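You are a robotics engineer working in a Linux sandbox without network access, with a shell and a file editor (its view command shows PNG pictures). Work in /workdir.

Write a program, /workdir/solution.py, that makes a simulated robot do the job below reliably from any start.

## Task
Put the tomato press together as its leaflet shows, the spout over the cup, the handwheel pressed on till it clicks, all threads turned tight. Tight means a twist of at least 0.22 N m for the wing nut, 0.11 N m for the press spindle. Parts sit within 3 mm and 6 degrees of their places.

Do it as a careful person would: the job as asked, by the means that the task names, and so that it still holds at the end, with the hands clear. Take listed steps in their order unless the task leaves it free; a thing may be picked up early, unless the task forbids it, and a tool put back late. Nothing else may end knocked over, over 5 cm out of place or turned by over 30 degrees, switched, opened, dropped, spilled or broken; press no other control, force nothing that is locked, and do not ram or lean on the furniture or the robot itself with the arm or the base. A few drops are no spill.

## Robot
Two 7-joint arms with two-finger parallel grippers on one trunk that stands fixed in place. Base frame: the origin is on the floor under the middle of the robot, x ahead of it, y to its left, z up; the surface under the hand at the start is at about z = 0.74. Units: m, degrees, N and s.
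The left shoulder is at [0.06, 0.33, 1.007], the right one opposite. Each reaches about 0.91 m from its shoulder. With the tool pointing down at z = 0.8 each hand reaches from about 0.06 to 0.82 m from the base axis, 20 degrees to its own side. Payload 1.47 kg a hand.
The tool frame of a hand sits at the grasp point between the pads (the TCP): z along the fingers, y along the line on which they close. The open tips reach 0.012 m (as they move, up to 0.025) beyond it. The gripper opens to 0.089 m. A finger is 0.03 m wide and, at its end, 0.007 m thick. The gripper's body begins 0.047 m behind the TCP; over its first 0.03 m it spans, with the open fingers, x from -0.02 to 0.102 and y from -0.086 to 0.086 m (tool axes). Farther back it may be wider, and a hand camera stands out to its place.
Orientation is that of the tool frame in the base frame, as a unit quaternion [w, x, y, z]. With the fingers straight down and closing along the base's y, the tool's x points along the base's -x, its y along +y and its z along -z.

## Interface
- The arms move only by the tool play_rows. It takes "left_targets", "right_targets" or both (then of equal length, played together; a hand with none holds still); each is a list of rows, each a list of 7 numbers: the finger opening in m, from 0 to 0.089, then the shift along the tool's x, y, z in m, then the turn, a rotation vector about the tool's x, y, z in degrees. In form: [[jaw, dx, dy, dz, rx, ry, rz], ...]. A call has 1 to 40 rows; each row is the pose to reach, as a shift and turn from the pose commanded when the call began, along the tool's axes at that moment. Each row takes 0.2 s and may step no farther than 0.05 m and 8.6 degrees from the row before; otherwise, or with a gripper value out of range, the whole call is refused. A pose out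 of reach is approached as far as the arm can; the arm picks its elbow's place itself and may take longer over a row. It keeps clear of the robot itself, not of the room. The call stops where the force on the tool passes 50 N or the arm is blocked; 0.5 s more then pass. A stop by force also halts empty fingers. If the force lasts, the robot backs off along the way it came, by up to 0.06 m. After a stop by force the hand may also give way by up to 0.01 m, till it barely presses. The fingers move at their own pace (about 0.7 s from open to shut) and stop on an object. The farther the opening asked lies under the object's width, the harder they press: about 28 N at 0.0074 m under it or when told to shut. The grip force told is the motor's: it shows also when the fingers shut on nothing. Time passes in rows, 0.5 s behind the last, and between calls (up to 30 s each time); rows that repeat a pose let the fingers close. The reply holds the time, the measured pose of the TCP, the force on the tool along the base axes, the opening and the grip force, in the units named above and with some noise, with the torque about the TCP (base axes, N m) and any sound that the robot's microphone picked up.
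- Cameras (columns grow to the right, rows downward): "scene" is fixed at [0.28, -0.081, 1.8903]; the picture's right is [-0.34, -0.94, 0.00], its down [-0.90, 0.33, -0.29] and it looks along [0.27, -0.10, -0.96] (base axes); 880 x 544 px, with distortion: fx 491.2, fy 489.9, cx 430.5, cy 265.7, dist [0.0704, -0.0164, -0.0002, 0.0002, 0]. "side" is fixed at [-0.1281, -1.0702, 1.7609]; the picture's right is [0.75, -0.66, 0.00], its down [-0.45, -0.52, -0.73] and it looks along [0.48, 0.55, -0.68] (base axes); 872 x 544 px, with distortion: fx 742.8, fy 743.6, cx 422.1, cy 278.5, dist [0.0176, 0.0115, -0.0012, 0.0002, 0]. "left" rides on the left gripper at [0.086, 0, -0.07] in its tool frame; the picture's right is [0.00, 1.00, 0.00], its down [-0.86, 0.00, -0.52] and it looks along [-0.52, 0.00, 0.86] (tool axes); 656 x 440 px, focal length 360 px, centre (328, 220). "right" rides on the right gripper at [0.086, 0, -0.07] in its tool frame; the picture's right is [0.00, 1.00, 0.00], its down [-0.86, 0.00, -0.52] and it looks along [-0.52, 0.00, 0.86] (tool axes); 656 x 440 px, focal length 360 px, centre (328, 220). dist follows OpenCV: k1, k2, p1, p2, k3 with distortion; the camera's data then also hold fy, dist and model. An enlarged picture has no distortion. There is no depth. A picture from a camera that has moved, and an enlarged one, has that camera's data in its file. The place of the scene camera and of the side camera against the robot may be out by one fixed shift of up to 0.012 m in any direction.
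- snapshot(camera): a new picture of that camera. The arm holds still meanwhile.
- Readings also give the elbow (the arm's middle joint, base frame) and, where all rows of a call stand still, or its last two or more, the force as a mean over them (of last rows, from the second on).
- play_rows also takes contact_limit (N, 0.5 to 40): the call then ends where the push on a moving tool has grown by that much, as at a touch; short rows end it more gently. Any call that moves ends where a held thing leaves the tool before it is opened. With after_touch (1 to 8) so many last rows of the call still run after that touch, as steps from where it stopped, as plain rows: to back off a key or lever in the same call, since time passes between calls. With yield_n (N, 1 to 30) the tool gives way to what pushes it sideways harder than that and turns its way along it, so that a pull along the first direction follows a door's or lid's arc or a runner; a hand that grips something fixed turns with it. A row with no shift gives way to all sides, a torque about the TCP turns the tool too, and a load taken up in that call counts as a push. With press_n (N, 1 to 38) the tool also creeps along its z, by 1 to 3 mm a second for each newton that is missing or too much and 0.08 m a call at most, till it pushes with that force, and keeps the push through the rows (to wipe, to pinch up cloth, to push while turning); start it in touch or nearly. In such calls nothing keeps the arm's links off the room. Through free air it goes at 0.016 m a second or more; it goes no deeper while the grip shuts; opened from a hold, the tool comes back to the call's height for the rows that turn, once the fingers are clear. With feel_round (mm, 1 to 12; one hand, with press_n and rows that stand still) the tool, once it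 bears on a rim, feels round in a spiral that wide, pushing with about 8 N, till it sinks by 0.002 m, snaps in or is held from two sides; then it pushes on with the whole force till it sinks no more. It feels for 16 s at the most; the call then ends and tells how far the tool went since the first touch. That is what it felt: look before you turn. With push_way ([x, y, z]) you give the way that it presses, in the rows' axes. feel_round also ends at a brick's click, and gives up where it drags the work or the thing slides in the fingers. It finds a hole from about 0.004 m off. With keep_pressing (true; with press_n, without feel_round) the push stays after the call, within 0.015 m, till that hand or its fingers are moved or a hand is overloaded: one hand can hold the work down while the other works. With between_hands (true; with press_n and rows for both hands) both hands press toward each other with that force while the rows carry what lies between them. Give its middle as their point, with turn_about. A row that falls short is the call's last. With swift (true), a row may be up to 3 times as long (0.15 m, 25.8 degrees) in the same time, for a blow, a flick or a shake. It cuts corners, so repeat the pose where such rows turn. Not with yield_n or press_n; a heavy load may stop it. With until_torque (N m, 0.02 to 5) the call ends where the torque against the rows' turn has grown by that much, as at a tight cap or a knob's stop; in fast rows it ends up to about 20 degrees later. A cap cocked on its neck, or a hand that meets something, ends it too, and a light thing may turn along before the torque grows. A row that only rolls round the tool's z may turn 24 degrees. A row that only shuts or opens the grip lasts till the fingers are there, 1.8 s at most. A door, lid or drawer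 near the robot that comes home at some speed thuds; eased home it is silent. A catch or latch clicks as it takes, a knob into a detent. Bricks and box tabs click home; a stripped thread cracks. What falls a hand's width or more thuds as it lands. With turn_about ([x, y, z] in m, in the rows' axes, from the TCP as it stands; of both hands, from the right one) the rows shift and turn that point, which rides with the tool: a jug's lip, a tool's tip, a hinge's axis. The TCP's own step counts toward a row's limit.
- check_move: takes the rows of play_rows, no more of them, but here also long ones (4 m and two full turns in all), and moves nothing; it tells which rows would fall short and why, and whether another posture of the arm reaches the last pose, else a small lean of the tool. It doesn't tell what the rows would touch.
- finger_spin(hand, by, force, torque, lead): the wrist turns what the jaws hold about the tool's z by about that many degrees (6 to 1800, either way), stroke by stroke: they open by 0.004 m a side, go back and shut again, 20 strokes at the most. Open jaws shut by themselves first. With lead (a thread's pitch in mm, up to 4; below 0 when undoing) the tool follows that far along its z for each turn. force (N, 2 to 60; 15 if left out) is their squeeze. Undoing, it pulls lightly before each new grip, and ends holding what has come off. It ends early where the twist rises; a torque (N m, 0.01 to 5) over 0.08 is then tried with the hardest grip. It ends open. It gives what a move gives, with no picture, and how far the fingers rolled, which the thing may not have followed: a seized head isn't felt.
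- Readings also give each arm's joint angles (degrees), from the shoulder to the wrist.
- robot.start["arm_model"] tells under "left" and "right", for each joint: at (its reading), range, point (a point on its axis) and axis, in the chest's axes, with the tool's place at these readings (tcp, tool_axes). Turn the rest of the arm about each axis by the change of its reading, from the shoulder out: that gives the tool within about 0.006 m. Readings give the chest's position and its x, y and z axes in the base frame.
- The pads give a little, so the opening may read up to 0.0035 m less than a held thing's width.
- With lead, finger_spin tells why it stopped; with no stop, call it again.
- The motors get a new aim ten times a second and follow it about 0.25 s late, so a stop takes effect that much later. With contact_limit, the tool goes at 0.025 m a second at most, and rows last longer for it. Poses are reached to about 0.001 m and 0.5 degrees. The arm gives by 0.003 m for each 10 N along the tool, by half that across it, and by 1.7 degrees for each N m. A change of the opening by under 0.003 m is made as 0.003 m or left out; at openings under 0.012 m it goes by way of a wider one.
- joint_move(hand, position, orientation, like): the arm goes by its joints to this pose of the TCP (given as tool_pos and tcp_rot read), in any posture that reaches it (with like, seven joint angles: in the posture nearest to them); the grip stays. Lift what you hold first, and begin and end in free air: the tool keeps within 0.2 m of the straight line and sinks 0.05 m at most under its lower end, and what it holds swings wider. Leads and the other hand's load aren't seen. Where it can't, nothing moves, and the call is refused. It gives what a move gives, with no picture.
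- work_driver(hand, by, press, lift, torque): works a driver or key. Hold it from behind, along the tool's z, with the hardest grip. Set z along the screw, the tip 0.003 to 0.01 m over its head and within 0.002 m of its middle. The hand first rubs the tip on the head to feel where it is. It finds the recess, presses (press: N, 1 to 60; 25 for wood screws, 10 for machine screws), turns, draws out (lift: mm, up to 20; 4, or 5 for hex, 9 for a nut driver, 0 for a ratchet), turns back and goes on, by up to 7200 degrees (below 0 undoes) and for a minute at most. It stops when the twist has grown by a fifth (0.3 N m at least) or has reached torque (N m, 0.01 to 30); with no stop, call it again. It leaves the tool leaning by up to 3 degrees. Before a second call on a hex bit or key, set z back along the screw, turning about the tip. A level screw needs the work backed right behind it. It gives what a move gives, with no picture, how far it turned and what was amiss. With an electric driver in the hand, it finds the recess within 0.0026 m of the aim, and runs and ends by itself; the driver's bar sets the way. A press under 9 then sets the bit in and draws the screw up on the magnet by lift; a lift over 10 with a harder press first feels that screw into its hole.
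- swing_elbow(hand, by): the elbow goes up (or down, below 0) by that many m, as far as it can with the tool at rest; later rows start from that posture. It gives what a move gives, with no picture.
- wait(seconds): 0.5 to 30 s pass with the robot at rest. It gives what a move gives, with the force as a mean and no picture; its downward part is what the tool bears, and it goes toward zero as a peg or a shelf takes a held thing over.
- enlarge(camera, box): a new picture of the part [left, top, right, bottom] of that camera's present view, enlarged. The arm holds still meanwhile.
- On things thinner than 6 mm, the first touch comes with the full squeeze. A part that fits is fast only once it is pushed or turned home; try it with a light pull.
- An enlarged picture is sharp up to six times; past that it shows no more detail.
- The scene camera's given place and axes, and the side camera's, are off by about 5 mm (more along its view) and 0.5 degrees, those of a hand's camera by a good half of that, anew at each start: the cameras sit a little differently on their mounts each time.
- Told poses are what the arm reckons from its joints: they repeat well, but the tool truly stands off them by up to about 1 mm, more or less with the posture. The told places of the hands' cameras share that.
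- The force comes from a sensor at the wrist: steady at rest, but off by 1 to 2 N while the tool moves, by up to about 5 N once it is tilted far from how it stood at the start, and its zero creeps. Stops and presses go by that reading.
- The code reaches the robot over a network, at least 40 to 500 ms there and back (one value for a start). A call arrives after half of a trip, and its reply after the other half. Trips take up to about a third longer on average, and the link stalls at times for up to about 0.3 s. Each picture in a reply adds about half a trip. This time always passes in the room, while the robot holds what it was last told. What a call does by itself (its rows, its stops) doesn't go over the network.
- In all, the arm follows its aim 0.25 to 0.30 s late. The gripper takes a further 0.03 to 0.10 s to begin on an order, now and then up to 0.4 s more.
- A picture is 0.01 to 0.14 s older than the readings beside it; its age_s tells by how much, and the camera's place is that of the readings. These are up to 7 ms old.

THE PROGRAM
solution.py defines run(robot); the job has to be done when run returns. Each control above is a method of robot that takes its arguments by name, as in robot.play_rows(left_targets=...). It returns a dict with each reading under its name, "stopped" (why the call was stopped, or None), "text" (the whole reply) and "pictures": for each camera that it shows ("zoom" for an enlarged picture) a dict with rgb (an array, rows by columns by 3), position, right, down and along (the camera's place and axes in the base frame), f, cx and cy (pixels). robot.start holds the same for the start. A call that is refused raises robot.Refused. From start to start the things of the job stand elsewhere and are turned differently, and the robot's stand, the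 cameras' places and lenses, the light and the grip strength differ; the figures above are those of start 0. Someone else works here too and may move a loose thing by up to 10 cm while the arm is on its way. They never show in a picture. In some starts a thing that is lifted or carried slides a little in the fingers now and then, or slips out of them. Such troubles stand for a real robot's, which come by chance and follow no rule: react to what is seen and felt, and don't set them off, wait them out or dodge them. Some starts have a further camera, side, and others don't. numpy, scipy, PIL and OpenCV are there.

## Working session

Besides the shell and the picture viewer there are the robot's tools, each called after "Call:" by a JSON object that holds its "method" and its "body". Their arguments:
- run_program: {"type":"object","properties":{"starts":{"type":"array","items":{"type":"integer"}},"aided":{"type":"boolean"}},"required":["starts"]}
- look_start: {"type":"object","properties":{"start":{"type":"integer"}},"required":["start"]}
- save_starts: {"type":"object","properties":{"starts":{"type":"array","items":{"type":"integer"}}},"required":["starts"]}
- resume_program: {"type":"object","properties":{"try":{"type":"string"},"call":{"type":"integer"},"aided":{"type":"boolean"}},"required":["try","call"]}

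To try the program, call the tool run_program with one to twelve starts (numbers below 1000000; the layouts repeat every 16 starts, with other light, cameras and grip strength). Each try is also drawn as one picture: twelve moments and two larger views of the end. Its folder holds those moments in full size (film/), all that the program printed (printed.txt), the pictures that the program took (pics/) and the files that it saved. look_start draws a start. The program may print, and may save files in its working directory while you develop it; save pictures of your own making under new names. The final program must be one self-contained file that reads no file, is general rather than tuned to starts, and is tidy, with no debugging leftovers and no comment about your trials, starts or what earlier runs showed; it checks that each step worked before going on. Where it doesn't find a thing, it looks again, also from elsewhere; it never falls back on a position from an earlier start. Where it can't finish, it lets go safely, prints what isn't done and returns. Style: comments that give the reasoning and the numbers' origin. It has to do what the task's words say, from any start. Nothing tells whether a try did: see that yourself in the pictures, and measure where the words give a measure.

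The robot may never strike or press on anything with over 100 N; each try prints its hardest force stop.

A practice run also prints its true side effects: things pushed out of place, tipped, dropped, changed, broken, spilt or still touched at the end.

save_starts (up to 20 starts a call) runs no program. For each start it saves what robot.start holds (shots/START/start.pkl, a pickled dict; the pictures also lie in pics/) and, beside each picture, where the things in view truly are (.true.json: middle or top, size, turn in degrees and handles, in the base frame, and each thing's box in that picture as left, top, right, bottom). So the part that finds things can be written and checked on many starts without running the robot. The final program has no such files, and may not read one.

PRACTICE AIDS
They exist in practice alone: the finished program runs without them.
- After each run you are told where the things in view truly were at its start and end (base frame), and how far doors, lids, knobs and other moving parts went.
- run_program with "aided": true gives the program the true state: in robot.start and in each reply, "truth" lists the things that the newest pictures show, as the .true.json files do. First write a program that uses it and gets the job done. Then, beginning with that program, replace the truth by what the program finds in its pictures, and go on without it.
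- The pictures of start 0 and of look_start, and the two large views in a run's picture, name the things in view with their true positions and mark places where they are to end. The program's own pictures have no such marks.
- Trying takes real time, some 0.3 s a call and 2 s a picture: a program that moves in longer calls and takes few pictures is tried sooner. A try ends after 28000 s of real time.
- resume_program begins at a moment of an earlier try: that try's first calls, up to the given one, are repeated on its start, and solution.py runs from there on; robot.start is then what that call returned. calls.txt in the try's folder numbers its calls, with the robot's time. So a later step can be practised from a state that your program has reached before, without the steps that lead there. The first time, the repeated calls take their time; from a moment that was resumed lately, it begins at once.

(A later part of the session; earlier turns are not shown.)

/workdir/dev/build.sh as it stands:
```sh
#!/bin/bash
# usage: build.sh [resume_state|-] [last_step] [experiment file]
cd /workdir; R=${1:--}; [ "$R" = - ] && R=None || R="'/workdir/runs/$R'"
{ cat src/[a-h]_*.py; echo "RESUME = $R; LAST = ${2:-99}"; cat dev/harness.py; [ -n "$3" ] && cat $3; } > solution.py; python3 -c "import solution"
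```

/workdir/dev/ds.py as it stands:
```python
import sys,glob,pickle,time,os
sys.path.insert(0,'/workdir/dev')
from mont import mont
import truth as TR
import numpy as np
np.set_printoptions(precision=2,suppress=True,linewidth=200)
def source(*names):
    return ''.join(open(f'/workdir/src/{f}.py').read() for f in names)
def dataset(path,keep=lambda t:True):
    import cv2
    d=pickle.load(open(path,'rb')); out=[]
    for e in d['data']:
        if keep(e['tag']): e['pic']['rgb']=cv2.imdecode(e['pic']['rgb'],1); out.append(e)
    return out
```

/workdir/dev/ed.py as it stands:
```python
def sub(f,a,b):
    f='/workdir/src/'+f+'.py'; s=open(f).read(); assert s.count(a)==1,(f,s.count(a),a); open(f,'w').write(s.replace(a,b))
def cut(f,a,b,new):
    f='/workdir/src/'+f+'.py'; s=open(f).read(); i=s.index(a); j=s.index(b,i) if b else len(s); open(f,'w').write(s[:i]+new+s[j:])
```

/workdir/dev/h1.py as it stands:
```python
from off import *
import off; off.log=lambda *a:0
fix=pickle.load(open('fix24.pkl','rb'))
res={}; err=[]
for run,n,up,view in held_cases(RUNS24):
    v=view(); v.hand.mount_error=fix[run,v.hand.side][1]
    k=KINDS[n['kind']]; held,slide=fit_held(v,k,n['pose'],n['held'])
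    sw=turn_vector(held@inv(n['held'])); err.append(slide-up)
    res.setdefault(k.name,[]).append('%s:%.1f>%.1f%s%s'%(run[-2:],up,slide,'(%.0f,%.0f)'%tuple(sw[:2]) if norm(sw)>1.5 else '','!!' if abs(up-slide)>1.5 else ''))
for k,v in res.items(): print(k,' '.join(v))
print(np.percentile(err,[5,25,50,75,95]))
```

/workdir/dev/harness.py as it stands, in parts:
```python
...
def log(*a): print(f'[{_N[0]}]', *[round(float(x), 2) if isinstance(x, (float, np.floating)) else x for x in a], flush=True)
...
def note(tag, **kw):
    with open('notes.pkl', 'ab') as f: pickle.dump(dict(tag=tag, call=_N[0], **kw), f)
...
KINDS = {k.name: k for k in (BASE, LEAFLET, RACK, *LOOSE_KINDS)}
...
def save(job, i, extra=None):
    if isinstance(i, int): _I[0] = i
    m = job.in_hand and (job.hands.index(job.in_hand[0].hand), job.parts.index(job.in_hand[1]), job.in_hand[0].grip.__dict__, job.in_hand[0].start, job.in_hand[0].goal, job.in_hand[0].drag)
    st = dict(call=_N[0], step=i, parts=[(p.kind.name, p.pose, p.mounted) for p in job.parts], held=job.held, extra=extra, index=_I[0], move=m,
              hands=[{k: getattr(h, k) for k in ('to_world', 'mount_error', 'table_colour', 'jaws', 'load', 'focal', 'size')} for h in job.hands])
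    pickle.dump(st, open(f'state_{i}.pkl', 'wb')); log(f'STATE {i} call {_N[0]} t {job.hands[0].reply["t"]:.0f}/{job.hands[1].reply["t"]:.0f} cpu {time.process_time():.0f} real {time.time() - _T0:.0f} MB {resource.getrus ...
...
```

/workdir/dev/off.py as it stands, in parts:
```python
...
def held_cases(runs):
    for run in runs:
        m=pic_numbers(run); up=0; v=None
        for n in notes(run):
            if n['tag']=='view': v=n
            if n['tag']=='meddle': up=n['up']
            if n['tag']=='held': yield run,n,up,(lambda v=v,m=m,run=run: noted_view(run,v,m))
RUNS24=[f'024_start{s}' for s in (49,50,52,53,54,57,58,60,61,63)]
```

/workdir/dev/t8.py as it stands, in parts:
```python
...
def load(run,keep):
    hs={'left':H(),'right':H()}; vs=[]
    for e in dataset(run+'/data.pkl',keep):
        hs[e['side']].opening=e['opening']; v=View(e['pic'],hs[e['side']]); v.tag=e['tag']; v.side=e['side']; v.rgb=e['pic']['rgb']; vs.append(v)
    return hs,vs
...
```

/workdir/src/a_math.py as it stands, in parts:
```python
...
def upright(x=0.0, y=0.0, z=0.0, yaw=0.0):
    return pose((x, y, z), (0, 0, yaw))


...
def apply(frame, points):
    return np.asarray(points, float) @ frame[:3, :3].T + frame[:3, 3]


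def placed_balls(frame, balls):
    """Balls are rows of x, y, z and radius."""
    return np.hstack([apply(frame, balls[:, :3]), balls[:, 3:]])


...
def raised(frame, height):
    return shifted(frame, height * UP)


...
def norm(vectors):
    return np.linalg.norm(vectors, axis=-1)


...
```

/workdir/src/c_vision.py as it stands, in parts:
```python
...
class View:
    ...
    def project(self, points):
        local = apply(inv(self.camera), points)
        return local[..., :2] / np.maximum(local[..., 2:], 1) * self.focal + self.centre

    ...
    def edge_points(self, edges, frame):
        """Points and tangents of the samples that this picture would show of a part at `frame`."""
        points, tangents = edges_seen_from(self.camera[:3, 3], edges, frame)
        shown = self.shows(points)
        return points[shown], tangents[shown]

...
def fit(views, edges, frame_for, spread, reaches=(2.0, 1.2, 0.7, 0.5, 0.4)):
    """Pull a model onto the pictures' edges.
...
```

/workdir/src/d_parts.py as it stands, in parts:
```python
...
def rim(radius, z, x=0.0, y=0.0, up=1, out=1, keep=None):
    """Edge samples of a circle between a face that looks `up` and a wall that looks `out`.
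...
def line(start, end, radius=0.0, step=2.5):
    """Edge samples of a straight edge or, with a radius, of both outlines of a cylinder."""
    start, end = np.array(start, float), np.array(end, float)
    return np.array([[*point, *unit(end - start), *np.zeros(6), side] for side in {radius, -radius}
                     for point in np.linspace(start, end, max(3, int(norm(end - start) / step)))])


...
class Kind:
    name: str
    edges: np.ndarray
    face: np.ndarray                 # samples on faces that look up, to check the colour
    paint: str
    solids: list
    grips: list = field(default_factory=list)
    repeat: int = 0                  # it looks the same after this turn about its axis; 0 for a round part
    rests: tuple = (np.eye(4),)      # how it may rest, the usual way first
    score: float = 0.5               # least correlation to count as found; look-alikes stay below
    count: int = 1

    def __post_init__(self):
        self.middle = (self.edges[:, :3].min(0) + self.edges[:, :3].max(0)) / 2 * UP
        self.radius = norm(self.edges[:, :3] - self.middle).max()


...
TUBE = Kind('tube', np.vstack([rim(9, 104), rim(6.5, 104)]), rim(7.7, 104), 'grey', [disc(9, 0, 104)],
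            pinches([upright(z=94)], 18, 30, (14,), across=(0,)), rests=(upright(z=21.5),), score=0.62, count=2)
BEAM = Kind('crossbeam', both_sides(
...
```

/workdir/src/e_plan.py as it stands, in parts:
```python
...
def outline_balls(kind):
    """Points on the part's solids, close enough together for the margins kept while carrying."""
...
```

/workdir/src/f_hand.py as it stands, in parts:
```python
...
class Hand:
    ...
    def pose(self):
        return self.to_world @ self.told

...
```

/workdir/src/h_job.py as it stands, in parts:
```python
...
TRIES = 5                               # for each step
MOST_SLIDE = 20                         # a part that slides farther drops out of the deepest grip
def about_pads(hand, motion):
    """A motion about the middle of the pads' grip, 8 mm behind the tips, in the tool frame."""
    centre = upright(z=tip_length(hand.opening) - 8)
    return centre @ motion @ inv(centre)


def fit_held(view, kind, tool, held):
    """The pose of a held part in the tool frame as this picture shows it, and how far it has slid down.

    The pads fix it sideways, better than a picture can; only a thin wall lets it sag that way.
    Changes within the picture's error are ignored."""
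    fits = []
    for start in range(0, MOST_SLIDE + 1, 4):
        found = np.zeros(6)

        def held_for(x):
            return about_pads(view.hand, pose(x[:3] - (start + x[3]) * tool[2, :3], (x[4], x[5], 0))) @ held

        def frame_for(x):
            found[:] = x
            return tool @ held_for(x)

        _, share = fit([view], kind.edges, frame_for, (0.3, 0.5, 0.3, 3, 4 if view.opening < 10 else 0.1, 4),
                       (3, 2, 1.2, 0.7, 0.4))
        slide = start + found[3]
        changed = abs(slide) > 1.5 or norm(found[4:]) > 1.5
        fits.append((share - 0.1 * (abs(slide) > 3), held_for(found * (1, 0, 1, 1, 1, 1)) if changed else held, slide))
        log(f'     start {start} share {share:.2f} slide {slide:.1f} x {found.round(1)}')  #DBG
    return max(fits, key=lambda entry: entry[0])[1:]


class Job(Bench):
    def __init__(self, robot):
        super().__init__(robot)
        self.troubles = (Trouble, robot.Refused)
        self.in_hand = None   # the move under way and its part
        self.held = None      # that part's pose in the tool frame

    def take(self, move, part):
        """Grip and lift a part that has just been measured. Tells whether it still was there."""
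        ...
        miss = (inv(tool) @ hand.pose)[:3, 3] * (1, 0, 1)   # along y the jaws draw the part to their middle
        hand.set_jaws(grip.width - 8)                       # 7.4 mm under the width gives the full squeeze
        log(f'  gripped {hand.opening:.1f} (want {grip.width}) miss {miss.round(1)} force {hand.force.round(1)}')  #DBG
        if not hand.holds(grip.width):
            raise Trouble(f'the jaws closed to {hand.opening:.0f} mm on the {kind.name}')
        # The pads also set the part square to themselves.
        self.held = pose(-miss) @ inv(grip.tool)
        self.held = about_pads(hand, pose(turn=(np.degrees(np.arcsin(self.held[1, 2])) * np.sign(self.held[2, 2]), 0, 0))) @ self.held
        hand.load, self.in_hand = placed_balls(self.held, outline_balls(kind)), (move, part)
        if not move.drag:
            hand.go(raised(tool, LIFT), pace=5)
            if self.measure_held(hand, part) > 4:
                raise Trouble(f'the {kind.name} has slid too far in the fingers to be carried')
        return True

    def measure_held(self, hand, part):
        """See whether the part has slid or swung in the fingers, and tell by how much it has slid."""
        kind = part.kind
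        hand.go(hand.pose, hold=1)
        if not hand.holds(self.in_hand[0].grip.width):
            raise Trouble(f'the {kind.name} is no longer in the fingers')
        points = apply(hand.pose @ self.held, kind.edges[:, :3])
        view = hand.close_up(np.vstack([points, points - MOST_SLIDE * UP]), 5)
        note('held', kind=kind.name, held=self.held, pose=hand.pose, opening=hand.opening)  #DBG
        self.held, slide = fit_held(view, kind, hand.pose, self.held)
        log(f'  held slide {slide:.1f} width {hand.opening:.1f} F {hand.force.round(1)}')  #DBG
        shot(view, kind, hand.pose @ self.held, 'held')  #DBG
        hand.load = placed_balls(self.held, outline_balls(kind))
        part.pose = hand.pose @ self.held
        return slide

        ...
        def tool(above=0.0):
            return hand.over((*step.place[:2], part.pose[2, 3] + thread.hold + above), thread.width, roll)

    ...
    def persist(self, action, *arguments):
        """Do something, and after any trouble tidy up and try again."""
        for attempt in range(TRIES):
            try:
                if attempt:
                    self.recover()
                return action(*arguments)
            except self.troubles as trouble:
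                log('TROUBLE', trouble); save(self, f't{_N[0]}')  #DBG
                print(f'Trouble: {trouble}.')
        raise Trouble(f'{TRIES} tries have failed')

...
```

```bash
cd /workdir/dev; cat >> off.py <<'EOF'
def overlay(view, edges, frames, label='', gamma=0.7):
    im=(255*(view.rgb[...,::-1]/255.)**gamma).astype(np.uint8).copy()
    for frame,col in zip(frames,((0,255,0),(0,0,255),(255,255,0))):
        for x,y in view.project(view.edge_points(edges,frame)[0]): cv2.circle(im,(int(round(x)),int(round(y))),1,col,-1)
    cv2.putText(im,label,(4,16),0,0.55,(255,255,0),1); return im
def grid(ims,cols,w=500):
    ims=[cv2.resize(i,(w,int(w*0.67)),interpolation=cv2.INTER_AREA) for i in ims]; ims+=[0*ims[0]]*(-len(ims)%cols)
    cv2.imwrite('/workdir/pics/m.png',np.vstack([np.hstack(ims[i:i+cols]) for i in range(0,len(ims),cols)]))
EOF
cat > h2.py <<'EOF'
from off import *
import off
fix=pickle.load(open('fix24.pkl','rb')); ims=[]
want={('61','spindle',0),('63','spindle',0),('54','handwheel',0),('49','tube',0),('49','wing nut',0),('52','basket',0)}
seen=set()
for run,n,up,view in held_cases(RUNS24):
    key=(run[-2:],n['kind'],0)
    if key not in want or key in seen: continue
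    seen.add(key); print(key,up)
    v=view(); v.hand.mount_error=fix[run,v.hand.side][1]
    k=KINDS[n['kind']]; held,slide=fit_held(v,k,n['pose'],n['held'])
    ims.append(overlay(v,k.edges,[n['pose']@held,raised(n['pose']@n['held'],-up)],str(key)))
grid(ims,3,620)
EOF
python3 h2.py | cut -c1-90
```

```text
('49', 'tube', 0) 12.178716951271632
[0]      start 0 share 0.37 slide 0.3 x [ 0.  -0.   0.   0.3 -0.  -0.5]
[0]      start 4 share 0.41 slide 4.4 x [ 0.   0.   0.   0.4  0.  -0.6]
[0]      start 8 share 0.46 slide 7.8 x [-0.   0.  -0.  -0.2  0.   0.3]
[0]      start 12 share 0.97 slide 13.2 x [ 0.   0.1  0.   1.2  0.  -2. ]
[0]      start 16 share 0.97 slide 14.9 x [-0.  -0.  -0.  -1.1 -0.  -0.3]
[0]      start 20 share 0.70 slide 19.3 x [-0.  -0.  -0.  -0.7 -0.   1. ]
('49', 'wing nut', 0) 2.1426205899328723
[0]      start 0 share 0.89 slide 0.3 x [-0.   0.1  0.   0.3  0.   0. ]
[0]      start 4 share 0.95 slide 3.9 x [ 0.   0.1  0.  -0.1 -0.   1.2]
[0]      start 8 share 0.83 slide 7.8 x [ 0.   0.   0.  -0.2  0.   0.1]
[0]      start 12 share 0.81 slide 11.9 x [-0.  -0.1 -0.  -0.1 -0.  -0.4]
[0]      start 16 share 0.74 slide 15.8 x [ 0.  -0.1  0.  -0.2 -0.   0. ]
[0]      start 20 share 0.66 slide 20.0 x [-0.  0. -0.  0. -0. -0.]
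('52', 'basket', 0) 0
[0]      start 0 share 0.24 slide -0.4 x [-0.  -0.  -0.  -0.4  0.  -0.8]
[0]      start 4 share 0.23 slide 3.7 x [ 0.   0.1 -0.  -0.3 -0.   0.4]
[0]      start 8 share 0.26 slide 8.9 x [ 0.  -0.   0.   0.9 -0.5 -0.4]
[0]      start 12 share 0.29 slide 12.7 x [ 0.  -0.   0.   0.7 -0.5 -0.7]
[0]      start 16 share 0.58 slide 17.1 x [ 0.  -0.1  0.   1.1  0.1 -0.1]
[0]      start 20 share 0.75 slide 18.2 x [-0.1 -0.1 -0.  -1.8  0.2  0.4]
('54', 'handwheel', 0) 4.2058316639456645
[0]      start 0 share 0.43 slide 4.2 x [-0.  -0.   0.   4.2  0.  -0.6]
[0]      start 4 share 0.64 slide 7.6 x [-0.  -0.   0.   3.6  0.   0.5]
[0]      start 8 share 0.65 slide 7.9 x [ 0.  -0.   0.  -0.1  0.   0.4]
[0]      start 12 share 0.67 slide 8.1 x [ 0.1 -0.   0.  -3.9  0.   0.4]
[0]      start 16 share 0.58 slide 11.3 x [ 0.  -0.1 -0.  -4.7  0.   2.3]
[0]      start 20 share 0.21 slide 19.6 x [ 0.  -0.1  0.  -0.4  0.   2.4]
('61', 'spindle', 0) 0
[0]      start 0 share 0.57 slide 0.6 x [ 0.   0.1  0.   0.6 -0.   1.2]
[0]      start 4 share 0.69 slide 3.5 x [-0.  -0.  -0.  -0.5  0.   2.1]
[0]      start 8 share 0.38 slide 6.8 x [-0.  -0.1 -0.  -1.2 -0.   0.8]
[0]      start 12 share 0.51 slide 10.7 x [-0.  -0.  -0.  -1.3 -0.  -0.2]
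[0]      start 16 share 0.40 slide 16.2 x [-0.   0.1 -0.   0.2  0.  -1.1]
[0]      start 20 share 0.44 slide 18.9 x [-0.  -0.  -0.  -1.1 -0.   0.6]
('63', 'spindle', 0) 0
[0]      start 0 share 0.56 slide 0.7 x [ 0.  -0.   0.   0.7  0.   2.2]
[0]      start 4 share 0.68 slide 4.1 x [ 0.  -0.1  0.   0.1  0.   2.2]
[0]      start 8 share 0.63 slide 6.4 x [-0.   0.  -0.  -1.6 -0.   2.2]
[0]      start 12 share 0.41 slide 11.0 x [-0.1  0.  -0.1 -1.  -0.   0.9]
[0]      start 16 share 0.45 slide 16.1 x [-0.   0.  -0.   0.1 -0.  -1.7]
[0]      start 20 share 0.41 slide 19.1 x [ 0.  -0.  -0.  -0.9 -0.  -1.5]
```

View /workdir/pics/m.png

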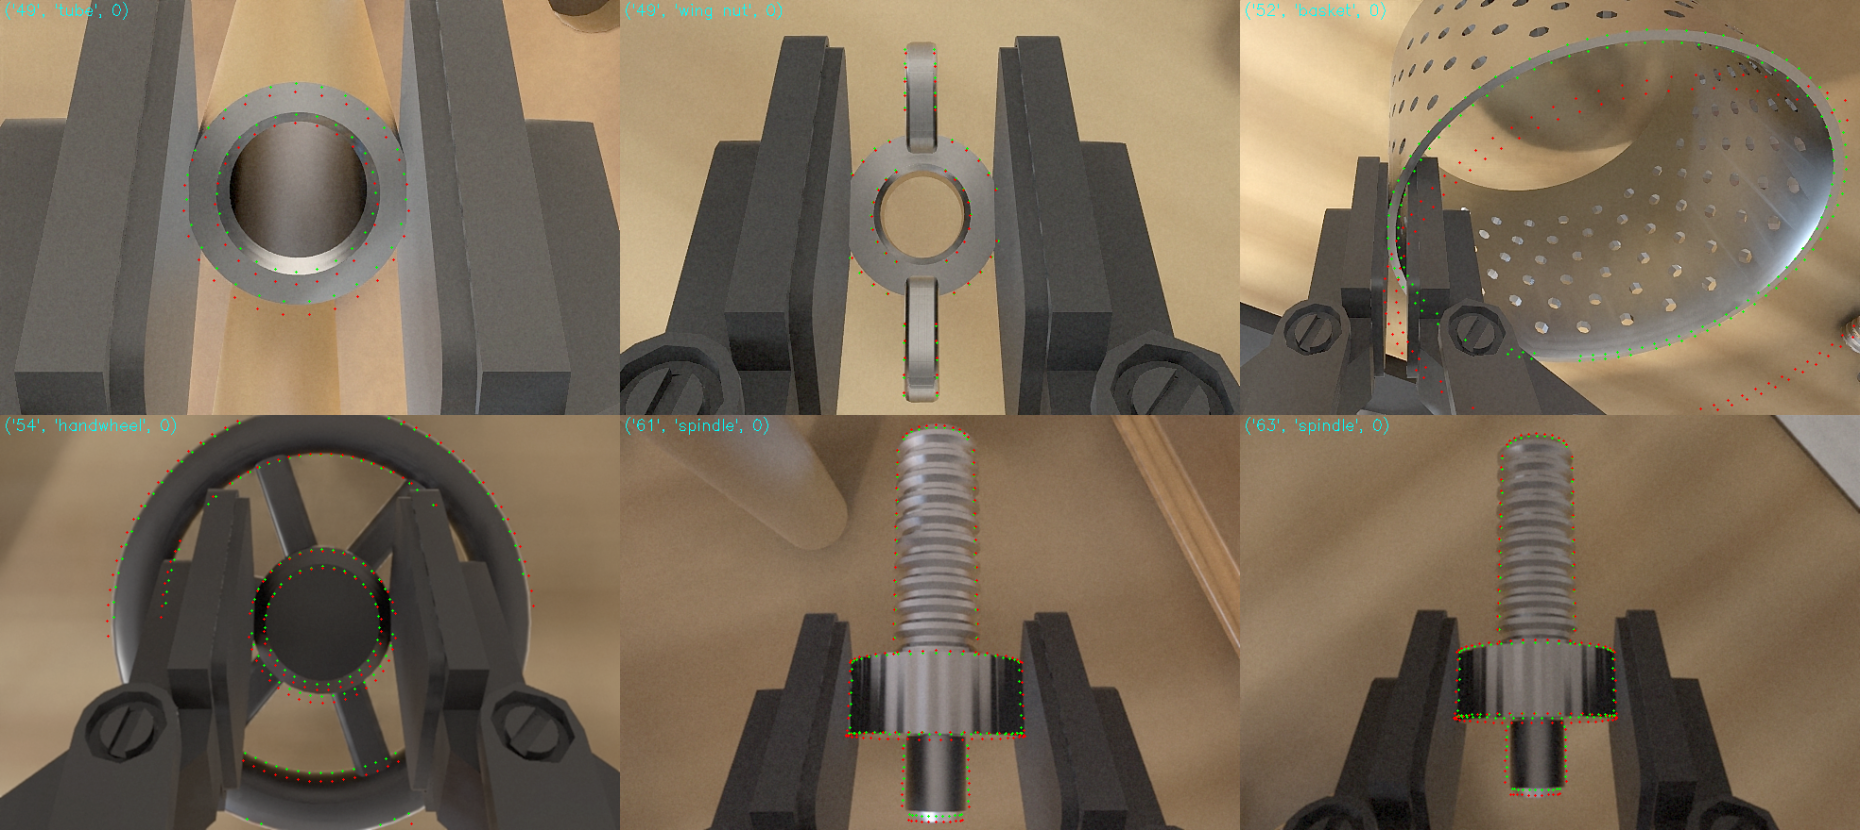

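```bash
cd /workdir/dev; cat > p.py <<'EOF'
from ed import *
cut('h_job', "def fit_held(", "class Job(", '''def fit_held(view, kind, tool, held):
    """The pose of a held part in the tool frame as this picture shows it, and how far it has slid down.

    The pads fix it sideways, better than a picture can; only a thin wall lets it sag that way.
    Changes within the picture's error, 2 mm or 2 degrees, are ignored."""
    fits, found = [], np.zeros(6)

    def held_for(x):
        return about_pads(view.hand, pose(x[:3] - (start + x[3]) * tool[2, :3], (x[4], x[5], 0))) @ held

    def frame_for(x):
        found[:] = x
        return tool @ held_for(x)

    for start in range(0, MOST_SLIDE + 1, 4):
        _, share = fit([view], kind.all_edges, frame_for, (0.6, 0.5, 0.6, 3, 4 if view.opening < 10 else 0.1, 4),
                       (3, 2, 1.2, 0.7, 0.4))
        slide = start + found[3]
        changed = abs(slide) > 2 or norm(found[4:]) > 2
        fits.append((share - 0.1 * (abs(slide) > 2), held_for(found * (1, 0, 1, 1, 1, 1)) if changed else held, slide))
        log(f'     start {start} share {share:.2f} slide {slide:.1f} x {found.round(1)}')  #DBG
    return max(fits, key=lambda entry: entry[0])[1:]


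''')
sub('d_parts', "    count: int = 1\n\n    def __post_init__(self):\n", "    count: int = 1\n    sides: tuple = ()                # more edges, which tell little while the part stands upright\n\n    def __post_init__(self):\n        self.all_edges = np.vstack([self.edges, *self.sides])\n")
sub('d_parts', "rests=(upright(z=21.5),), score=0.62, count=2)", "rests=(upright(z=21.5),), score=0.62, count=2,\n            sides=(rim(9, 0, up=-1), line((0, 0, 3), (0, 0, 101), 9, 6)))")
sub('h_job', "        points = apply(hand.pose @ self.held, kind.edges[:, :3])", "        points = apply(hand.pose @ self.held, kind.all_edges[:, :3])")
sub('h_job', "        self.held, slide = fit_held(view, kind, hand.pose, self.held)", "        self.held, slide = fit_held(view, kind, hand.pose, self.gripped)")
sub('h_job', "note('held', kind=kind.name, held=self.held,", "note('held', kind=kind.name, held=self.gripped,")
sub('h_job', "        hand.load, self.in_hand = placed_balls(self.held, outline_balls(kind)), (move, part)\n", "        self.gripped, self.in_hand = self.held, (move, part)\n        hand.load = placed_balls(self.held, outline_balls(kind))\n")
sub('h_job', "        self.held = None      # that part's pose in the tool frame\n", "        self.gripped = None   # that part's pose in the tool frame when it was taken,\n        self.held = None      # and as last seen\n        self.attempt = 0      # how many tries of the present step have failed\n")
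sub('h_job', "            if self.measure_held(hand, part) > 4:\n", "            if self.measure_held(hand, part) > 3 + self.attempt:\n")
sub('h_job', """        for attempt in range(TRIES):
            try:
                if attempt:""", """        for self.attempt in range(TRIES):
            try:
                if self.attempt:""")
EOF
python3 p.py; sed -i 's/held=job.held, extra/held=job.held, gripped=job.gripped, extra/; s/job.held = st\[.held.\]/job.held = st["held"]; job.gripped = st.get("gripped", job.held)/' harness.py; python3 h1.py | grep -E 'tube|nut|spin|wheel|washer|^\['; cd ..; dev/build.sh
```

```text
tube 49:12.2>15.0!! 49:9.4>9.8 50:0.0>-0.1 50:0.0>0.6 52:0.0>-0.3 52:10.3>9.7 53:15.1>15.6 53:0.0>-0.3 54:0.0>-0.3 54:0.0>0.3 57:6.6>6.8 57:0.0>-0.1 58:12.8>14.6!! 58:0.0>1.0 60:0.0>-0.0 60:6.2>6.4 61:9.3>8.4 61:12.2>11.8 63:6.5>5.4 63:15.9>15.6
washer 49:0.0>1.0 49:0.8>1.3 50:2.0>2.6 50:1.7>2.6 52:1.1>0.7 52:1.1>1.5 53:0.0>1.3 53:1.2>0.1 54:1.3>1.1 54:1.3>1.5 57:1.9>1.8 57:0.0>-0.1 58:1.7>2.4 58:1.0>-0.6!! 60:0.0>0.6 60:0.0>0.5 61:0.8>0.7 61:0.0>0.2 63:0.0>-0.3 63:0.9>0.6
wing nut 49:2.1>0.3!! 50:0.0>1.4 52:0.0>-0.4 52:0.0>-0.1 53:2.7>1.5 53:2.9>1.9 54:2.3>3.2 54:0.0>0.2 57:0.0>0.1 57:1.3>1.0 58:2.4>3.8 60:2.7>3.3 60:1.8>1.7 61:1.4>1.0 63:1.6>1.8
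spindle 49:4.0>4.4(0,2) 50:2.1>4.8!! 52:0.0>1.4 53:0.0>0.1 54:2.8>3.3 57:3.3>3.7 58:0.0>0.6(-0,2) 60:0.0>0.3(-0,-3) 61:0.0>0.8 63:0.0>4.2(-0,3)!!
handwheel 49:5.8>6.5 50:5.2>5.8 54:4.2>8.1!! 57:0.0>0.8 60:0.0>1.3 61:4.0>3.8 63:6.1>4.9
[-1.12 -0.21  0.28  0.76  1.54]
```

Call:
{"method": "run_program", "body": {"starts": [64,66,68,69,70,72,73,74,76,77]}}

```text
start 64: the program ran to its end; ended at 1736 s after 903 calls; force stops 0; side effects: none; picture: runs/025_start64/film.png
truly, at the start (base frame, m): juice cup middle [0.377, -0.172, 0.77], turned -100.0 degrees; seed sieve middle [0.334, -0.008, 0.75], turned 148.0 degrees; juice pan middle [0.668, 0.022, 0.751], turned -88.0 degrees; drain tray middle [0.533, 0.236, 0.749], turned 77.0 degrees; press basket middle [0.52, -0.435, 0.776], turned -90.0 degrees; pressing plate middle [0.637, -0.429, 0.781], turned -88.0 degrees; thrust pad middle [0.423, -0.369, 0.749], turned -40.0 degrees; spacer tube middle [0.56, -0.547, 0.814], turned -90.0 degrees; washer middle [0.49, -0.547, 0.772], turned -90.0 degrees; spacer tube middle [0.617, -0.547, 0.814], turned -90.0 degrees; washer middle [0.49, -0.601, 0.772], turned -90.0 degrees; crossbeam middle [0.731, -0.235, 0.748], turned -86.0 degrees; wing nut middle [0.901, -0.425, 0.751], turned 175.0 degrees; wing nut middle [0.865, -0.475, 0.751], turned 166.0 degrees; press spindle middle [0.512, -0.721, 0.753], turned -140.0 degrees; handwheel middle [0.759, -0.463, 0.754], turned -101.0 degrees
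truly, at the end (base frame, m): juice cup middle [0.513, -0.235, 0.782], turned -115.0 degrees; seed sieve middle [0.513, -0.235, 0.806], turned 147.0 degrees; juice pan middle [0.606, -0.236, 0.831], turned -90.0 degrees; drain tray middle [0.62, -0.235, 0.833], turned 47.0 degrees; press basket middle [0.62, -0.235, 0.864], turned -60.0 degrees; pressing plate middle [0.62, -0.235, 0.869], turned -58.0 degrees; thrust pad middle [0.621, -0.235, 0.913], turned -40.0 degrees; spacer tube middle [0.62, -0.33, 0.876], turned -60.0 degrees; washer middle [0.621, -0.141, 0.945], turned -55.0 degrees; spacer tube middle [0.621, -0.141, 0.876], turned -58.0 degrees; washer middle [0.619, -0.329, 0.945], turned -71.0 degrees; crossbeam middle [0.62, -0.235, 0.936], turned -90.0 degrees; wing nut middle [0.62, -0.141, 0.957], turned -131.0 degrees; wing nut middle [0.62, -0.329, 0.957], turned -143.0 degrees; press spindle middle [0.62, -0.235, 0.957], turned -83.0 degrees; handwheel middle [0.62, -0.235, 0.992], turned -72.0 degrees

start 66: the program ran to its end; ended at 1276 s after 671 calls; force stops 0; side effects: none; picture: runs/025_start66/film.png
truly, at the start (base frame, m): juice cup middle [0.384, -0.234, 0.77], turned -32.0 degrees; seed sieve middle [0.456, 0.059, 0.75], turned -142.0 degrees; juice pan middle [0.609, 0.04, 0.751], turned -86.0 degrees; drain tray middle [0.477, 0.261, 0.749], turned 94.0 degrees; press basket middle [0.526, -0.433, 0.776], turned -90.0 degrees; pressing plate middle [0.643, -0.435, 0.781], turned -89.0 degrees; thrust pad middle [0.407, -0.506, 0.749], turned 10.0 degrees; spacer tube middle [0.608, -0.558, 0.814], turned -80.0 degrees; washer middle [0.539, -0.57, 0.772], turned -80.0 degrees; spacer tube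 middle [0.665, -0.548, 0.814], turned -80.0 degrees; washer middle [0.549, -0.623, 0.772], turned -80.0 degrees; crossbeam middle [0.745, -0.281, 0.748], turned -94.0 degrees; wing nut middle [0.769, -0.457, 0.751], turned 72.0 degrees; wing nut middle [0.416, -0.597, 0.751], turned 177.0 degrees; press spindle middle [0.362, -0.334, 0.753], turned 104.0 degrees; handwheel middle [0.905, -0.503, 0.754], turned 139.0 degrees
truly, at the end (base frame, m): juice cup middle [0.515, -0.235, 0.782], turned -32.0 degrees; seed sieve middle [0.514, -0.235, 0.806], turned 143.0 degrees; juice pan middle [0.607, -0.235, 0.831], turned -90.0 degrees; drain tray middle [0.619, -0.234, 0.833], turned 109.0 degrees; press basket middle [0.619, -0.234, 0.864], turned -61.0 degrees; pressing plate middle [0.619, -0.235, 0.869], turned -60.0 degrees; thrust pad middle [0.619, -0.235, 0.913], turned 9.0 degrees; spacer tube middle [0.619, -0.329, 0.876], turned -51.0 degrees; washer middle [0.539, -0.57, 0.772], turned -80.0 degrees; spacer tube middle [0.619, -0.141, 0.876], turned -52.0 degrees; washer middle [0.549, -0.623, 0.772], turned -80.0 degrees; crossbeam middle [0.745, -0.281, 0.748], turned -94.0 degrees; wing nut middle [0.769, -0.457, 0.751], turned 72.0 degrees; wing nut middle [0.416, -0.597, 0.751], turned 177.0 degrees; press spindle middle [0.362, -0.334, 0.753], turned 104.0 degrees; handwheel middle [0.905, -0.503, 0.754], turned 139.0 degrees

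start 68: the program ran to its end; ended at 1650 s after 916 calls; force stops 0; side effects: none; picture: runs/025_start68/film.png
truly, at the start (base frame, m): juice cup middle [0.423, -0.065, 0.77], turned 63.0 degrees; seed sieve middle [0.363, 0.07, 0.75], turned -51.0 degrees; juice pan middle [0.648, 0.053, 0.751], turned -81.0 degrees; drain tray middle [0.623, 0.253, 0.749], turned -174.0 degrees; press basket middle [0.369, -0.254, 0.776], turned -165.0 degrees; pressing plate middle [0.669, -0.42, 0.781], turned -93.0 degrees; thrust pad middle [0.547, -0.448, 0.749], turned 166.0 degrees; spacer tube middle [0.606, -0.531, 0.814], turned -91.0 degrees; washer middle [0.536, -0.53, 0.772], turned -91.0 degrees; spacer tube middle [0.663, -0.532, 0.814], turned -91.0 degrees; washer middle [0.535, -0.584, 0.772], turned -91.0 degrees; crossbeam middle [0.731, -0.24, 0.748], turned -102.0 degrees; wing nut middle [0.311, -0.557, 0.751], turned 59.0 degrees; wing nut middle [0.755, -0.503, 0.751], turned 21.0 degrees; press spindle middle [0.36, -0.493, 0.753], turned 149.0 degrees; handwheel middle [0.899, -0.367, 0.754], turned 125.0 degrees
truly, at the end (base frame, m): juice cup middle [0.515, -0.235, 0.782], turned 48.0 degrees; seed sieve middle [0.516, -0.235, 0.806], turned -52.0 degrees; juice pan middle [0.607, -0.234, 0.831], turned -90.0 degrees; drain tray middle [0.62, -0.234, 0.833], turned 126.0 degrees; press basket middle [0.621, -0.234, 0.864], turned -149.0 degrees; pressing plate middle [0.621, -0.234, 0.869], turned -63.0 degrees; thrust pad middle [0.622, -0.235, 0.913], turned -149.0 degrees; spacer tube middle [0.619, -0.14, 0.876], turned -58.0 degrees; washer middle [0.62, -0.14, 0.945], turned -60.0 degrees; spacer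 tube middle [0.62, -0.329, 0.876], turned -74.0 degrees; washer middle [0.621, -0.328, 0.945], turned -70.0 degrees; crossbeam middle [0.621, -0.234, 0.936], turned 90.0 degrees; wing nut middle [0.62, -0.329, 0.957], turned -146.0 degrees; wing nut middle [0.62, -0.141, 0.957], turned 50.0 degrees; press spindle middle [0.621, -0.234, 0.957], turned -116.0 degrees; handwheel middle [0.621, -0.234, 0.992], turned 125.0 degrees

start 69: the program ran to its end; ended at 1804 s after 938 calls; force stops 0; side effects: none; picture: runs/025_start69/film.png
truly, at the start (base frame, m): juice cup middle [0.436, 0.227, 0.77], turned 62.0 degrees; seed sieve middle [0.454, 0.085, 0.75], turned -71.0 degrees; juice pan middle [0.685, 0.277, 0.751], turned -84.0 degrees; drain tray middle [0.629, 0.494, 0.749], turned -102.0 degrees; press basket middle [0.42, -0.196, 0.776], turned -156.0 degrees; pressing plate middle [0.676, -0.18, 0.781], turned -104.0 degrees; thrust pad middle [0.695, -0.453, 0.749], turned 27.0 degrees; spacer tube middle [0.654, -0.299, 0.814], turned -90.0 degrees; washer middle [0.584, -0.299, 0.772], turned -90.0 degrees; spacer tube middle [0.711, -0.3, 0.814], turned -90.0 degrees; washer middle [0.583, -0.353, 0.772], turned -90.0 degrees; crossbeam middle [0.793, 0.017, 0.748], turned -90.0 degrees; wing nut middle [0.761, -0.427, 0.751], turned -53.0 degrees; wing nut middle [0.815, -0.331, 0.751], turned 143.0 degrees; press spindle middle [0.498, -0.347, 0.753], turned 24.0 degrees; handwheel middle [0.88, -0.133, 0.754], turned -86.0 degrees
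truly, at the end (base frame, m): juice cup middle [0.564, 0.015, 0.782], turned 47.0 degrees; seed sieve middle [0.564, 0.016, 0.806], turned -80.0 degrees; juice pan middle [0.658, 0.015, 0.831], turned -90.0 degrees; drain tray middle [0.67, 0.014, 0.833], turned -146.0 degrees; press basket middle [0.67, 0.015, 0.864], turned -144.0 degrees; pressing plate middle [0.67, 0.016, 0.869], turned -90.0 degrees; thrust pad middle [0.67, 0.015, 0.913], turned 67.0 degrees; spacer tube middle [0.671, 0.109, 0.876], turned -61.0 degrees; washer middle [0.67, 0.109, 0.945], turned -60.0 degrees; spacer tube middle [0.67, -0.079, 0.876], turned -75.0 degrees; washer middle [0.671, -0.078, 0.945], turned -78.0 degrees; crossbeam middle [0.67, 0.015, 0.936], turned -90.0 degrees; wing nut middle [0.67, -0.079, 0.957], turned 52.0 degrees; wing nut middle [0.67, 0.109, 0.957], turned -136.0 degrees; press spindle middle [0.67, 0.015, 0.957], turned -44.0 degrees; handwheel middle [0.67, 0.015, 0.992], turned -71.0 degrees

start 70: the program ran to its end; ended at 1909 s after 921 calls; force stops 0; side effects: none; picture: runs/025_start70/film.png
truly, at the start (base frame, m): juice cup middle [0.402, 0.071, 0.77], turned 27.0 degrees; seed sieve middle [0.431, 0.228, 0.75], turned -98.0 degrees; juice pan middle [0.68, 0.28, 0.751], turned 1.0 degrees; drain tray middle [0.412, 0.476, 0.749], turned 142.0 degrees; press basket middle [0.397, -0.108, 0.776], turned 61.0 degrees; pressing plate middle [0.585, -0.181, 0.781], turned -83.0 degrees; thrust pad middle [0.676, -0.445, 0.749], turned 161.0 degrees; spacer tube middle [0.64, -0.306, 0.814], turned -84.0 degrees; washer middle [0.571, -0.313, 0.772], turned -84.0 degrees; spacer tube middle [0.697, -0.3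, 0.814], turned -84.0 degrees; washer middle [0.576, -0.367, 0.772], turned -84.0 degrees; crossbeam middle [0.784, 0.057, 0.748], turned -88.0 degrees; wing nut middle [0.354, -0.226, 0.751], turned -48.0 degrees; wing nut middle [0.484, -0.227, 0.751], turned 91.0 degrees; press spindle middle [0.738, -0.174, 0.753], turned 77.0 degrees; handwheel middle [0.902, -0.221, 0.754], turned 19.0 degrees
truly, at the end (base frame, m): juice cup middle [0.564, 0.015, 0.782], turned 11.0 degrees; seed sieve middle [0.564, 0.016, 0.806], turned -123.0 degrees; juice pan middle [0.657, 0.016, 0.831], turned -90.0 degrees; drain tray middle [0.669, 0.016, 0.833], turned 140.0 degrees; press basket middle [0.669, 0.015, 0.864], turned 76.0 degrees; pressing plate middle [0.67, 0.016, 0.869], turned -67.0 degrees; thrust pad middle [0.67, 0.015, 0.913], turned -139.0 degrees; spacer tube middle [0.669, -0.079, 0.876], turned -57.0 degrees; washer middle [0.67, 0.108, 0.945], turned -48.0 degrees; spacer tube middle [0.67, 0.11, 0.876], turned -49.0 degrees; washer middle [0.669, -0.079, 0.945], turned -70.0 degrees; crossbeam middle [0.669, 0.016, 0.936], turned -90.0 degrees; wing nut middle [0.67, 0.109, 0.957], turned 21.0 degrees; wing nut middle [0.67, -0.079, 0.957], turned 51.0 degrees; press spindle middle [0.669, 0.016, 0.957], turned -92.0 degrees; handwheel middle [0.669, 0.016, 0.992], turned 48.0 degrees

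start 72: the program ran to its end; ended at 1792 s after 921 calls; force stops 0; side effects: none; picture: runs/025_start72/film.png
truly, at the start (base frame, m): juice cup middle [0.367, -0.228, 0.77], turned 40.0 degrees; seed sieve middle [0.445, -0.027, 0.75], turned -160.0 degrees; juice pan middle [0.653, 0.027, 0.751], turned -90.0 degrees; drain tray middle [0.494, 0.229, 0.749], turned 131.0 degrees; press basket middle [0.4, -0.414, 0.776], turned 94.0 degrees; pressing plate middle [0.706, -0.481, 0.781], turned -92.0 degrees; thrust pad middle [0.617, -0.705, 0.749], turned 57.0 degrees; spacer tube middle [0.55, -0.573, 0.814], turned -90.0 degrees; washer middle [0.48, -0.573, 0.772], turned -90.0 degrees; spacer tube middle [0.607, -0.573, 0.814], turned -90.0 degrees; washer middle [0.48, -0.627, 0.772], turned -90.0 degrees; crossbeam middle [0.74, -0.211, 0.748], turned -80.0 degrees; wing nut middle [0.684, -0.612, 0.751], turned -124.0 degrees; wing nut middle [0.379, -0.672, 0.751], turned -89.0 degrees; press spindle middle [0.784, -0.613, 0.753], turned -11.0 degrees; handwheel middle [0.9, -0.461, 0.754], turned -134.0 degrees
truly, at the end (base frame, m): juice cup middle [0.515, -0.236, 0.782], turned 40.0 degrees; seed sieve middle [0.515, -0.236, 0.806], turned -160.0 degrees; juice pan middle [0.609, -0.236, 0.831], turned -90.0 degrees; drain tray middle [0.621, -0.235, 0.833], turned 145.0 degrees; press basket middle [0.62, -0.234, 0.864], turned 125.0 degrees; pressing plate middle [0.621, -0.234, 0.869], turned -63.0 degrees; thrust pad middle [0.621, -0.235, 0.913], turned 132.0 degrees; spacer tube middle [0.621, -0.141, 0.876], turned -46.0 degrees; washer middle [0.62, -0.141, 0.945], turned -56.0 degrees; spacer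 tube middle [0.62, -0.329, 0.876], turned -63.0 degrees; washer middle [0.621, -0.329, 0.945], turned -70.0 degrees; crossbeam middle [0.62, -0.235, 0.936], turned -90.0 degrees; wing nut middle [0.62, -0.141, 0.957], turned -132.0 degrees; wing nut middle [0.62, -0.329, 0.957], turned 36.0 degrees; press spindle middle [0.62, -0.235, 0.957], turned -44.0 degrees; handwheel middle [0.62, -0.235, 0.992], turned -104.0 degrees

start 73: the program ran to its end; ended at 1737 s after 874 calls; force stops 0; side effects: none; picture: runs/025_start73/film.png
truly, at the start (base frame, m): juice cup middle [0.476, 0.04, 0.77], turned -82.0 degrees; seed sieve middle [0.634, 0.377, 0.75], turned -175.0 degrees; juice pan middle [0.712, 0.165, 0.751], turned -92.0 degrees; drain tray middle [0.489, 0.264, 0.749], turned -95.0 degrees; press basket middle [0.566, -0.282, 0.776], turned -86.0 degrees; pressing plate middle [0.714, -0.29, 0.781], turned -63.0 degrees; thrust pad middle [0.479, -0.296, 0.749], turned -12.0 degrees; spacer tube middle [0.623, -0.406, 0.814], turned -86.0 degrees; washer middle [0.553, -0.411, 0.772], turned -86.0 degrees; spacer tube middle [0.68, -0.402, 0.814], turned -86.0 degrees; washer middle [0.557, -0.465, 0.772], turned -86.0 degrees; crossbeam middle [0.761, -0.097, 0.748], turned -92.0 degrees; wing nut middle [0.677, -0.545, 0.751], turned -16.0 degrees; wing nut middle [0.519, -0.526, 0.751], turned 174.0 degrees; press spindle middle [0.351, -0.34, 0.753], turned 23.0 degrees; handwheel middle [0.852, -0.468, 0.754], turned 37.0 degrees
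truly, at the end (base frame, m): juice cup middle [0.564, -0.084, 0.782], turned -97.0 degrees; seed sieve middle [0.564, -0.084, 0.806], turned 94.0 degrees; juice pan middle [0.659, -0.085, 0.831], turned -90.0 degrees; drain tray middle [0.671, -0.083, 0.833], turned -49.0 degrees; press basket middle [0.67, -0.083, 0.864], turned -71.0 degrees; pressing plate middle [0.67, -0.084, 0.869], turned -49.0 degrees; thrust pad middle [0.67, -0.084, 0.913], turned 48.0 degrees; spacer tube middle [0.67, -0.178, 0.876], turned -56.0 degrees; washer middle [0.671, 0.01, 0.945], turned -42.0 degrees; spacer tube middle [0.671, 0.009, 0.876], turned -56.0 degrees; washer middle [0.669, -0.178, 0.945], turned -59.0 degrees; crossbeam middle [0.67, -0.084, 0.936], turned -90.0 degrees; wing nut middle [0.67, -0.179, 0.957], turned 50.0 degrees; wing nut middle [0.67, 0.009, 0.957], turned -119.0 degrees; press spindle middle [0.67, -0.084, 0.957], turned -121.0 degrees; handwheel middle [0.67, -0.084, 0.992], turned 67.0 degrees

start 74: the program ran to its end; ended at 1953 s after 901 calls; force stops 0; side effects: none; picture: runs/025_start74/film.png
truly, at the start (base frame, m): juice cup middle [0.428, -0.014, 0.77], turned 171.0 degrees; seed sieve middle [0.561, 0.151, 0.75], turned 5.0 degrees; juice pan middle [0.706, 0.213, 0.751], turned -92.0 degrees; drain tray middle [0.51, 0.319, 0.749], turned -51.0 degrees; press basket middle [0.496, -0.24, 0.776], turned -83.0 degrees; pressing plate middle [0.891, -0.384, 0.781], turned -64.0 degrees; thrust pad middle [0.457, -0.14, 0.749], turned 21.0 degrees; spacer tube middle [0.583, -0.378, 0.814], turned -101.0 degrees; washer middle [0.515, -0.365, 0.772], turned -101.0 degrees; spacer tube middle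 [0.639, -0.389, 0.814], turned -101.0 degrees; washer middle [0.505, -0.418, 0.772], turned -101.0 degrees; crossbeam middle [0.779, -0.043, 0.748], turned -91.0 degrees; wing nut middle [0.725, -0.379, 0.751], turned 34.0 degrees; wing nut middle [0.73, -0.242, 0.751], turned 165.0 degrees; press spindle middle [0.613, -0.268, 0.753], turned 61.0 degrees; handwheel middle [0.912, -0.24, 0.754], turned -123.0 degrees
truly, at the end (base frame, m): juice cup middle [0.564, -0.034, 0.782], turned 160.0 degrees; seed sieve middle [0.564, -0.034, 0.806], turned -20.0 degrees; juice pan middle [0.658, -0.034, 0.831], turned -90.0 degrees; drain tray middle [0.67, -0.035, 0.833], turned -80.0 degrees; press basket middle [0.67, -0.036, 0.864], turned -68.0 degrees; pressing plate middle [0.669, -0.037, 0.869], turned -32.0 degrees; thrust pad middle [0.67, -0.037, 0.913], turned 36.0 degrees; spacer tube middle [0.67, 0.059, 0.876], turned -76.0 degrees; washer middle [0.67, 0.059, 0.945], turned -77.0 degrees; spacer tube middle [0.669, -0.13, 0.876], turned -92.0 degrees; washer middle [0.67, -0.13, 0.945], turned -67.0 degrees; crossbeam middle [0.67, -0.035, 0.936], turned -90.0 degrees; wing nut middle [0.67, -0.129, 0.957], turned 50.0 degrees; wing nut middle [0.67, 0.059, 0.957], turned -175.0 degrees; press spindle middle [0.67, -0.035, 0.957], turned 159.0 degrees; handwheel middle [0.67, -0.035, 0.992], turned -93.0 degrees

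start 76: the program ran to its end; ended at 1104 s after 572 calls; force stops 0; side effects: none; picture: runs/025_start76/film.png
truly, at the start (base frame, m): juice cup middle [0.448, 0.254, 0.77], turned -74.0 degrees; seed sieve middle [0.493, 0.364, 0.75], turned -4.0 degrees; juice pan middle [0.71, 0.369, 0.751], turned -89.0 degrees; drain tray middle [0.524, 0.546, 0.749], turned -16.0 degrees; press basket middle [0.57, -0.085, 0.776], turned -90.0 degrees; pressing plate middle [0.707, -0.083, 0.781], turned -85.0 degrees; thrust pad middle [0.572, -0.294, 0.751], turned -58.0 degrees; spacer tube middle [0.622, -0.219, 0.814], turned -113.0 degrees; washer middle [0.557, -0.192, 0.772], turned -113.0 degrees; spacer tube middle [0.674, -0.242, 0.814], turned -113.0 degrees; washer middle [0.536, -0.241, 0.772], turned -113.0 degrees; crossbeam middle [0.794, 0.055, 0.748], turned -90.0 degrees; wing nut middle [0.758, -0.227, 0.751], turned 151.0 degrees; wing nut middle [0.794, -0.302, 0.751], turned 145.0 degrees; press spindle middle [0.475, -0.009, 0.753], turned 37.0 degrees; handwheel middle [0.86, -0.182, 0.754], turned -169.0 degrees
truly, at the end (base frame, m): juice cup middle [0.564, 0.115, 0.782], turned -89.0 degrees; seed sieve middle [0.564, 0.115, 0.806], turned -78.0 degrees; juice pan middle [0.657, 0.114, 0.831], turned -90.0 degrees; drain tray middle [0.671, 0.114, 0.833], turned -58.0 degrees; press basket middle [0.67, 0.114, 0.864], turned -73.0 degrees; pressing plate middle [0.671, 0.113, 0.869], turned -91.0 degrees; thrust pad middle [0.574, -0.297, 0.75], turned -64.0 degrees; spacer tube middle [0.622, -0.219, 0.814], turned -113.0 degrees; washer middle [0.557, -0.192, 0.772], turned -113.0 degrees; spacer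 tube middle [0.674, -0.242, 0.814], turned -113.0 degrees; washer middle [0.536, -0.241, 0.772], turned -113.0 degrees; crossbeam middle [0.794, 0.055, 0.748], turned -90.0 degrees; wing nut middle [0.758, -0.227, 0.751], turned 151.0 degrees; wing nut middle [0.794, -0.302, 0.751], turned 145.0 degrees; press spindle middle [0.475, -0.009, 0.753], turned 37.0 degrees; handwheel middle [0.86, -0.182, 0.754], turned -169.0 degrees

start 77: the program ran to its end; ended at 1592 s after 883 calls; force stops 0; side effects: none; picture: runs/025_start77/film.png
truly, at the start (base frame, m): juice cup middle [0.454, 0.195, 0.77], turned -117.0 degrees; seed sieve middle [0.555, 0.228, 0.75], turned -40.0 degrees; juice pan middle [0.733, 0.314, 0.751], turned -89.0 degrees; drain tray middle [0.515, 0.416, 0.749], turned 141.0 degrees; press basket middle [0.41, 0.037, 0.776], turned 10.0 degrees; pressing plate middle [0.919, -0.176, 0.781], turned 18.0 degrees; thrust pad middle [0.814, -0.267, 0.749], turned -107.0 degrees; spacer tube middle [0.64, -0.303, 0.814], turned -83.0 degrees; washer middle [0.57, -0.311, 0.772], turned -83.0 degrees; spacer tube middle [0.696, -0.296, 0.814], turned -83.0 degrees; washer middle [0.577, -0.364, 0.772], turned -83.0 degrees; crossbeam middle [0.802, 0.03, 0.748], turned -94.0 degrees; wing nut middle [0.545, -0.472, 0.751], turned 152.0 degrees; wing nut middle [0.647, -0.446, 0.751], turned -52.0 degrees; press spindle middle [0.681, -0.21, 0.753], turned -98.0 degrees; handwheel middle [0.466, -0.195, 0.754], turned -157.0 degrees
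truly, at the end (base frame, m): juice cup middle [0.564, 0.015, 0.782], turned -133.0 degrees; seed sieve middle [0.564, 0.015, 0.806], turned -85.0 degrees; juice pan middle [0.657, 0.014, 0.831], turned -90.0 degrees; drain tray middle [0.67, 0.015, 0.833], turned 112.0 degrees; press basket middle [0.67, 0.015, 0.864], turned 11.0 degrees; pressing plate middle [0.67, 0.015, 0.869], turned 33.0 degrees; thrust pad middle [0.67, 0.016, 0.913], turned -58.0 degrees; spacer tube middle [0.67, -0.078, 0.876], turned -67.0 degrees; washer middle [0.67, 0.11, 0.945], turned -51.0 degrees; spacer tube middle [0.671, 0.11, 0.876], turned -53.0 degrees; washer middle [0.67, -0.078, 0.945], turned -68.0 degrees; crossbeam middle [0.67, 0.016, 0.936], turned -90.0 degrees; wing nut middle [0.67, -0.079, 0.957], turned -127.0 degrees; wing nut middle [0.67, 0.109, 0.957], turned 44.0 degrees; press spindle middle [0.67, 0.016, 0.957], turned 79.0 degrees; handwheel middle [0.67, 0.016, 0.992], turned -142.0 degrees
```

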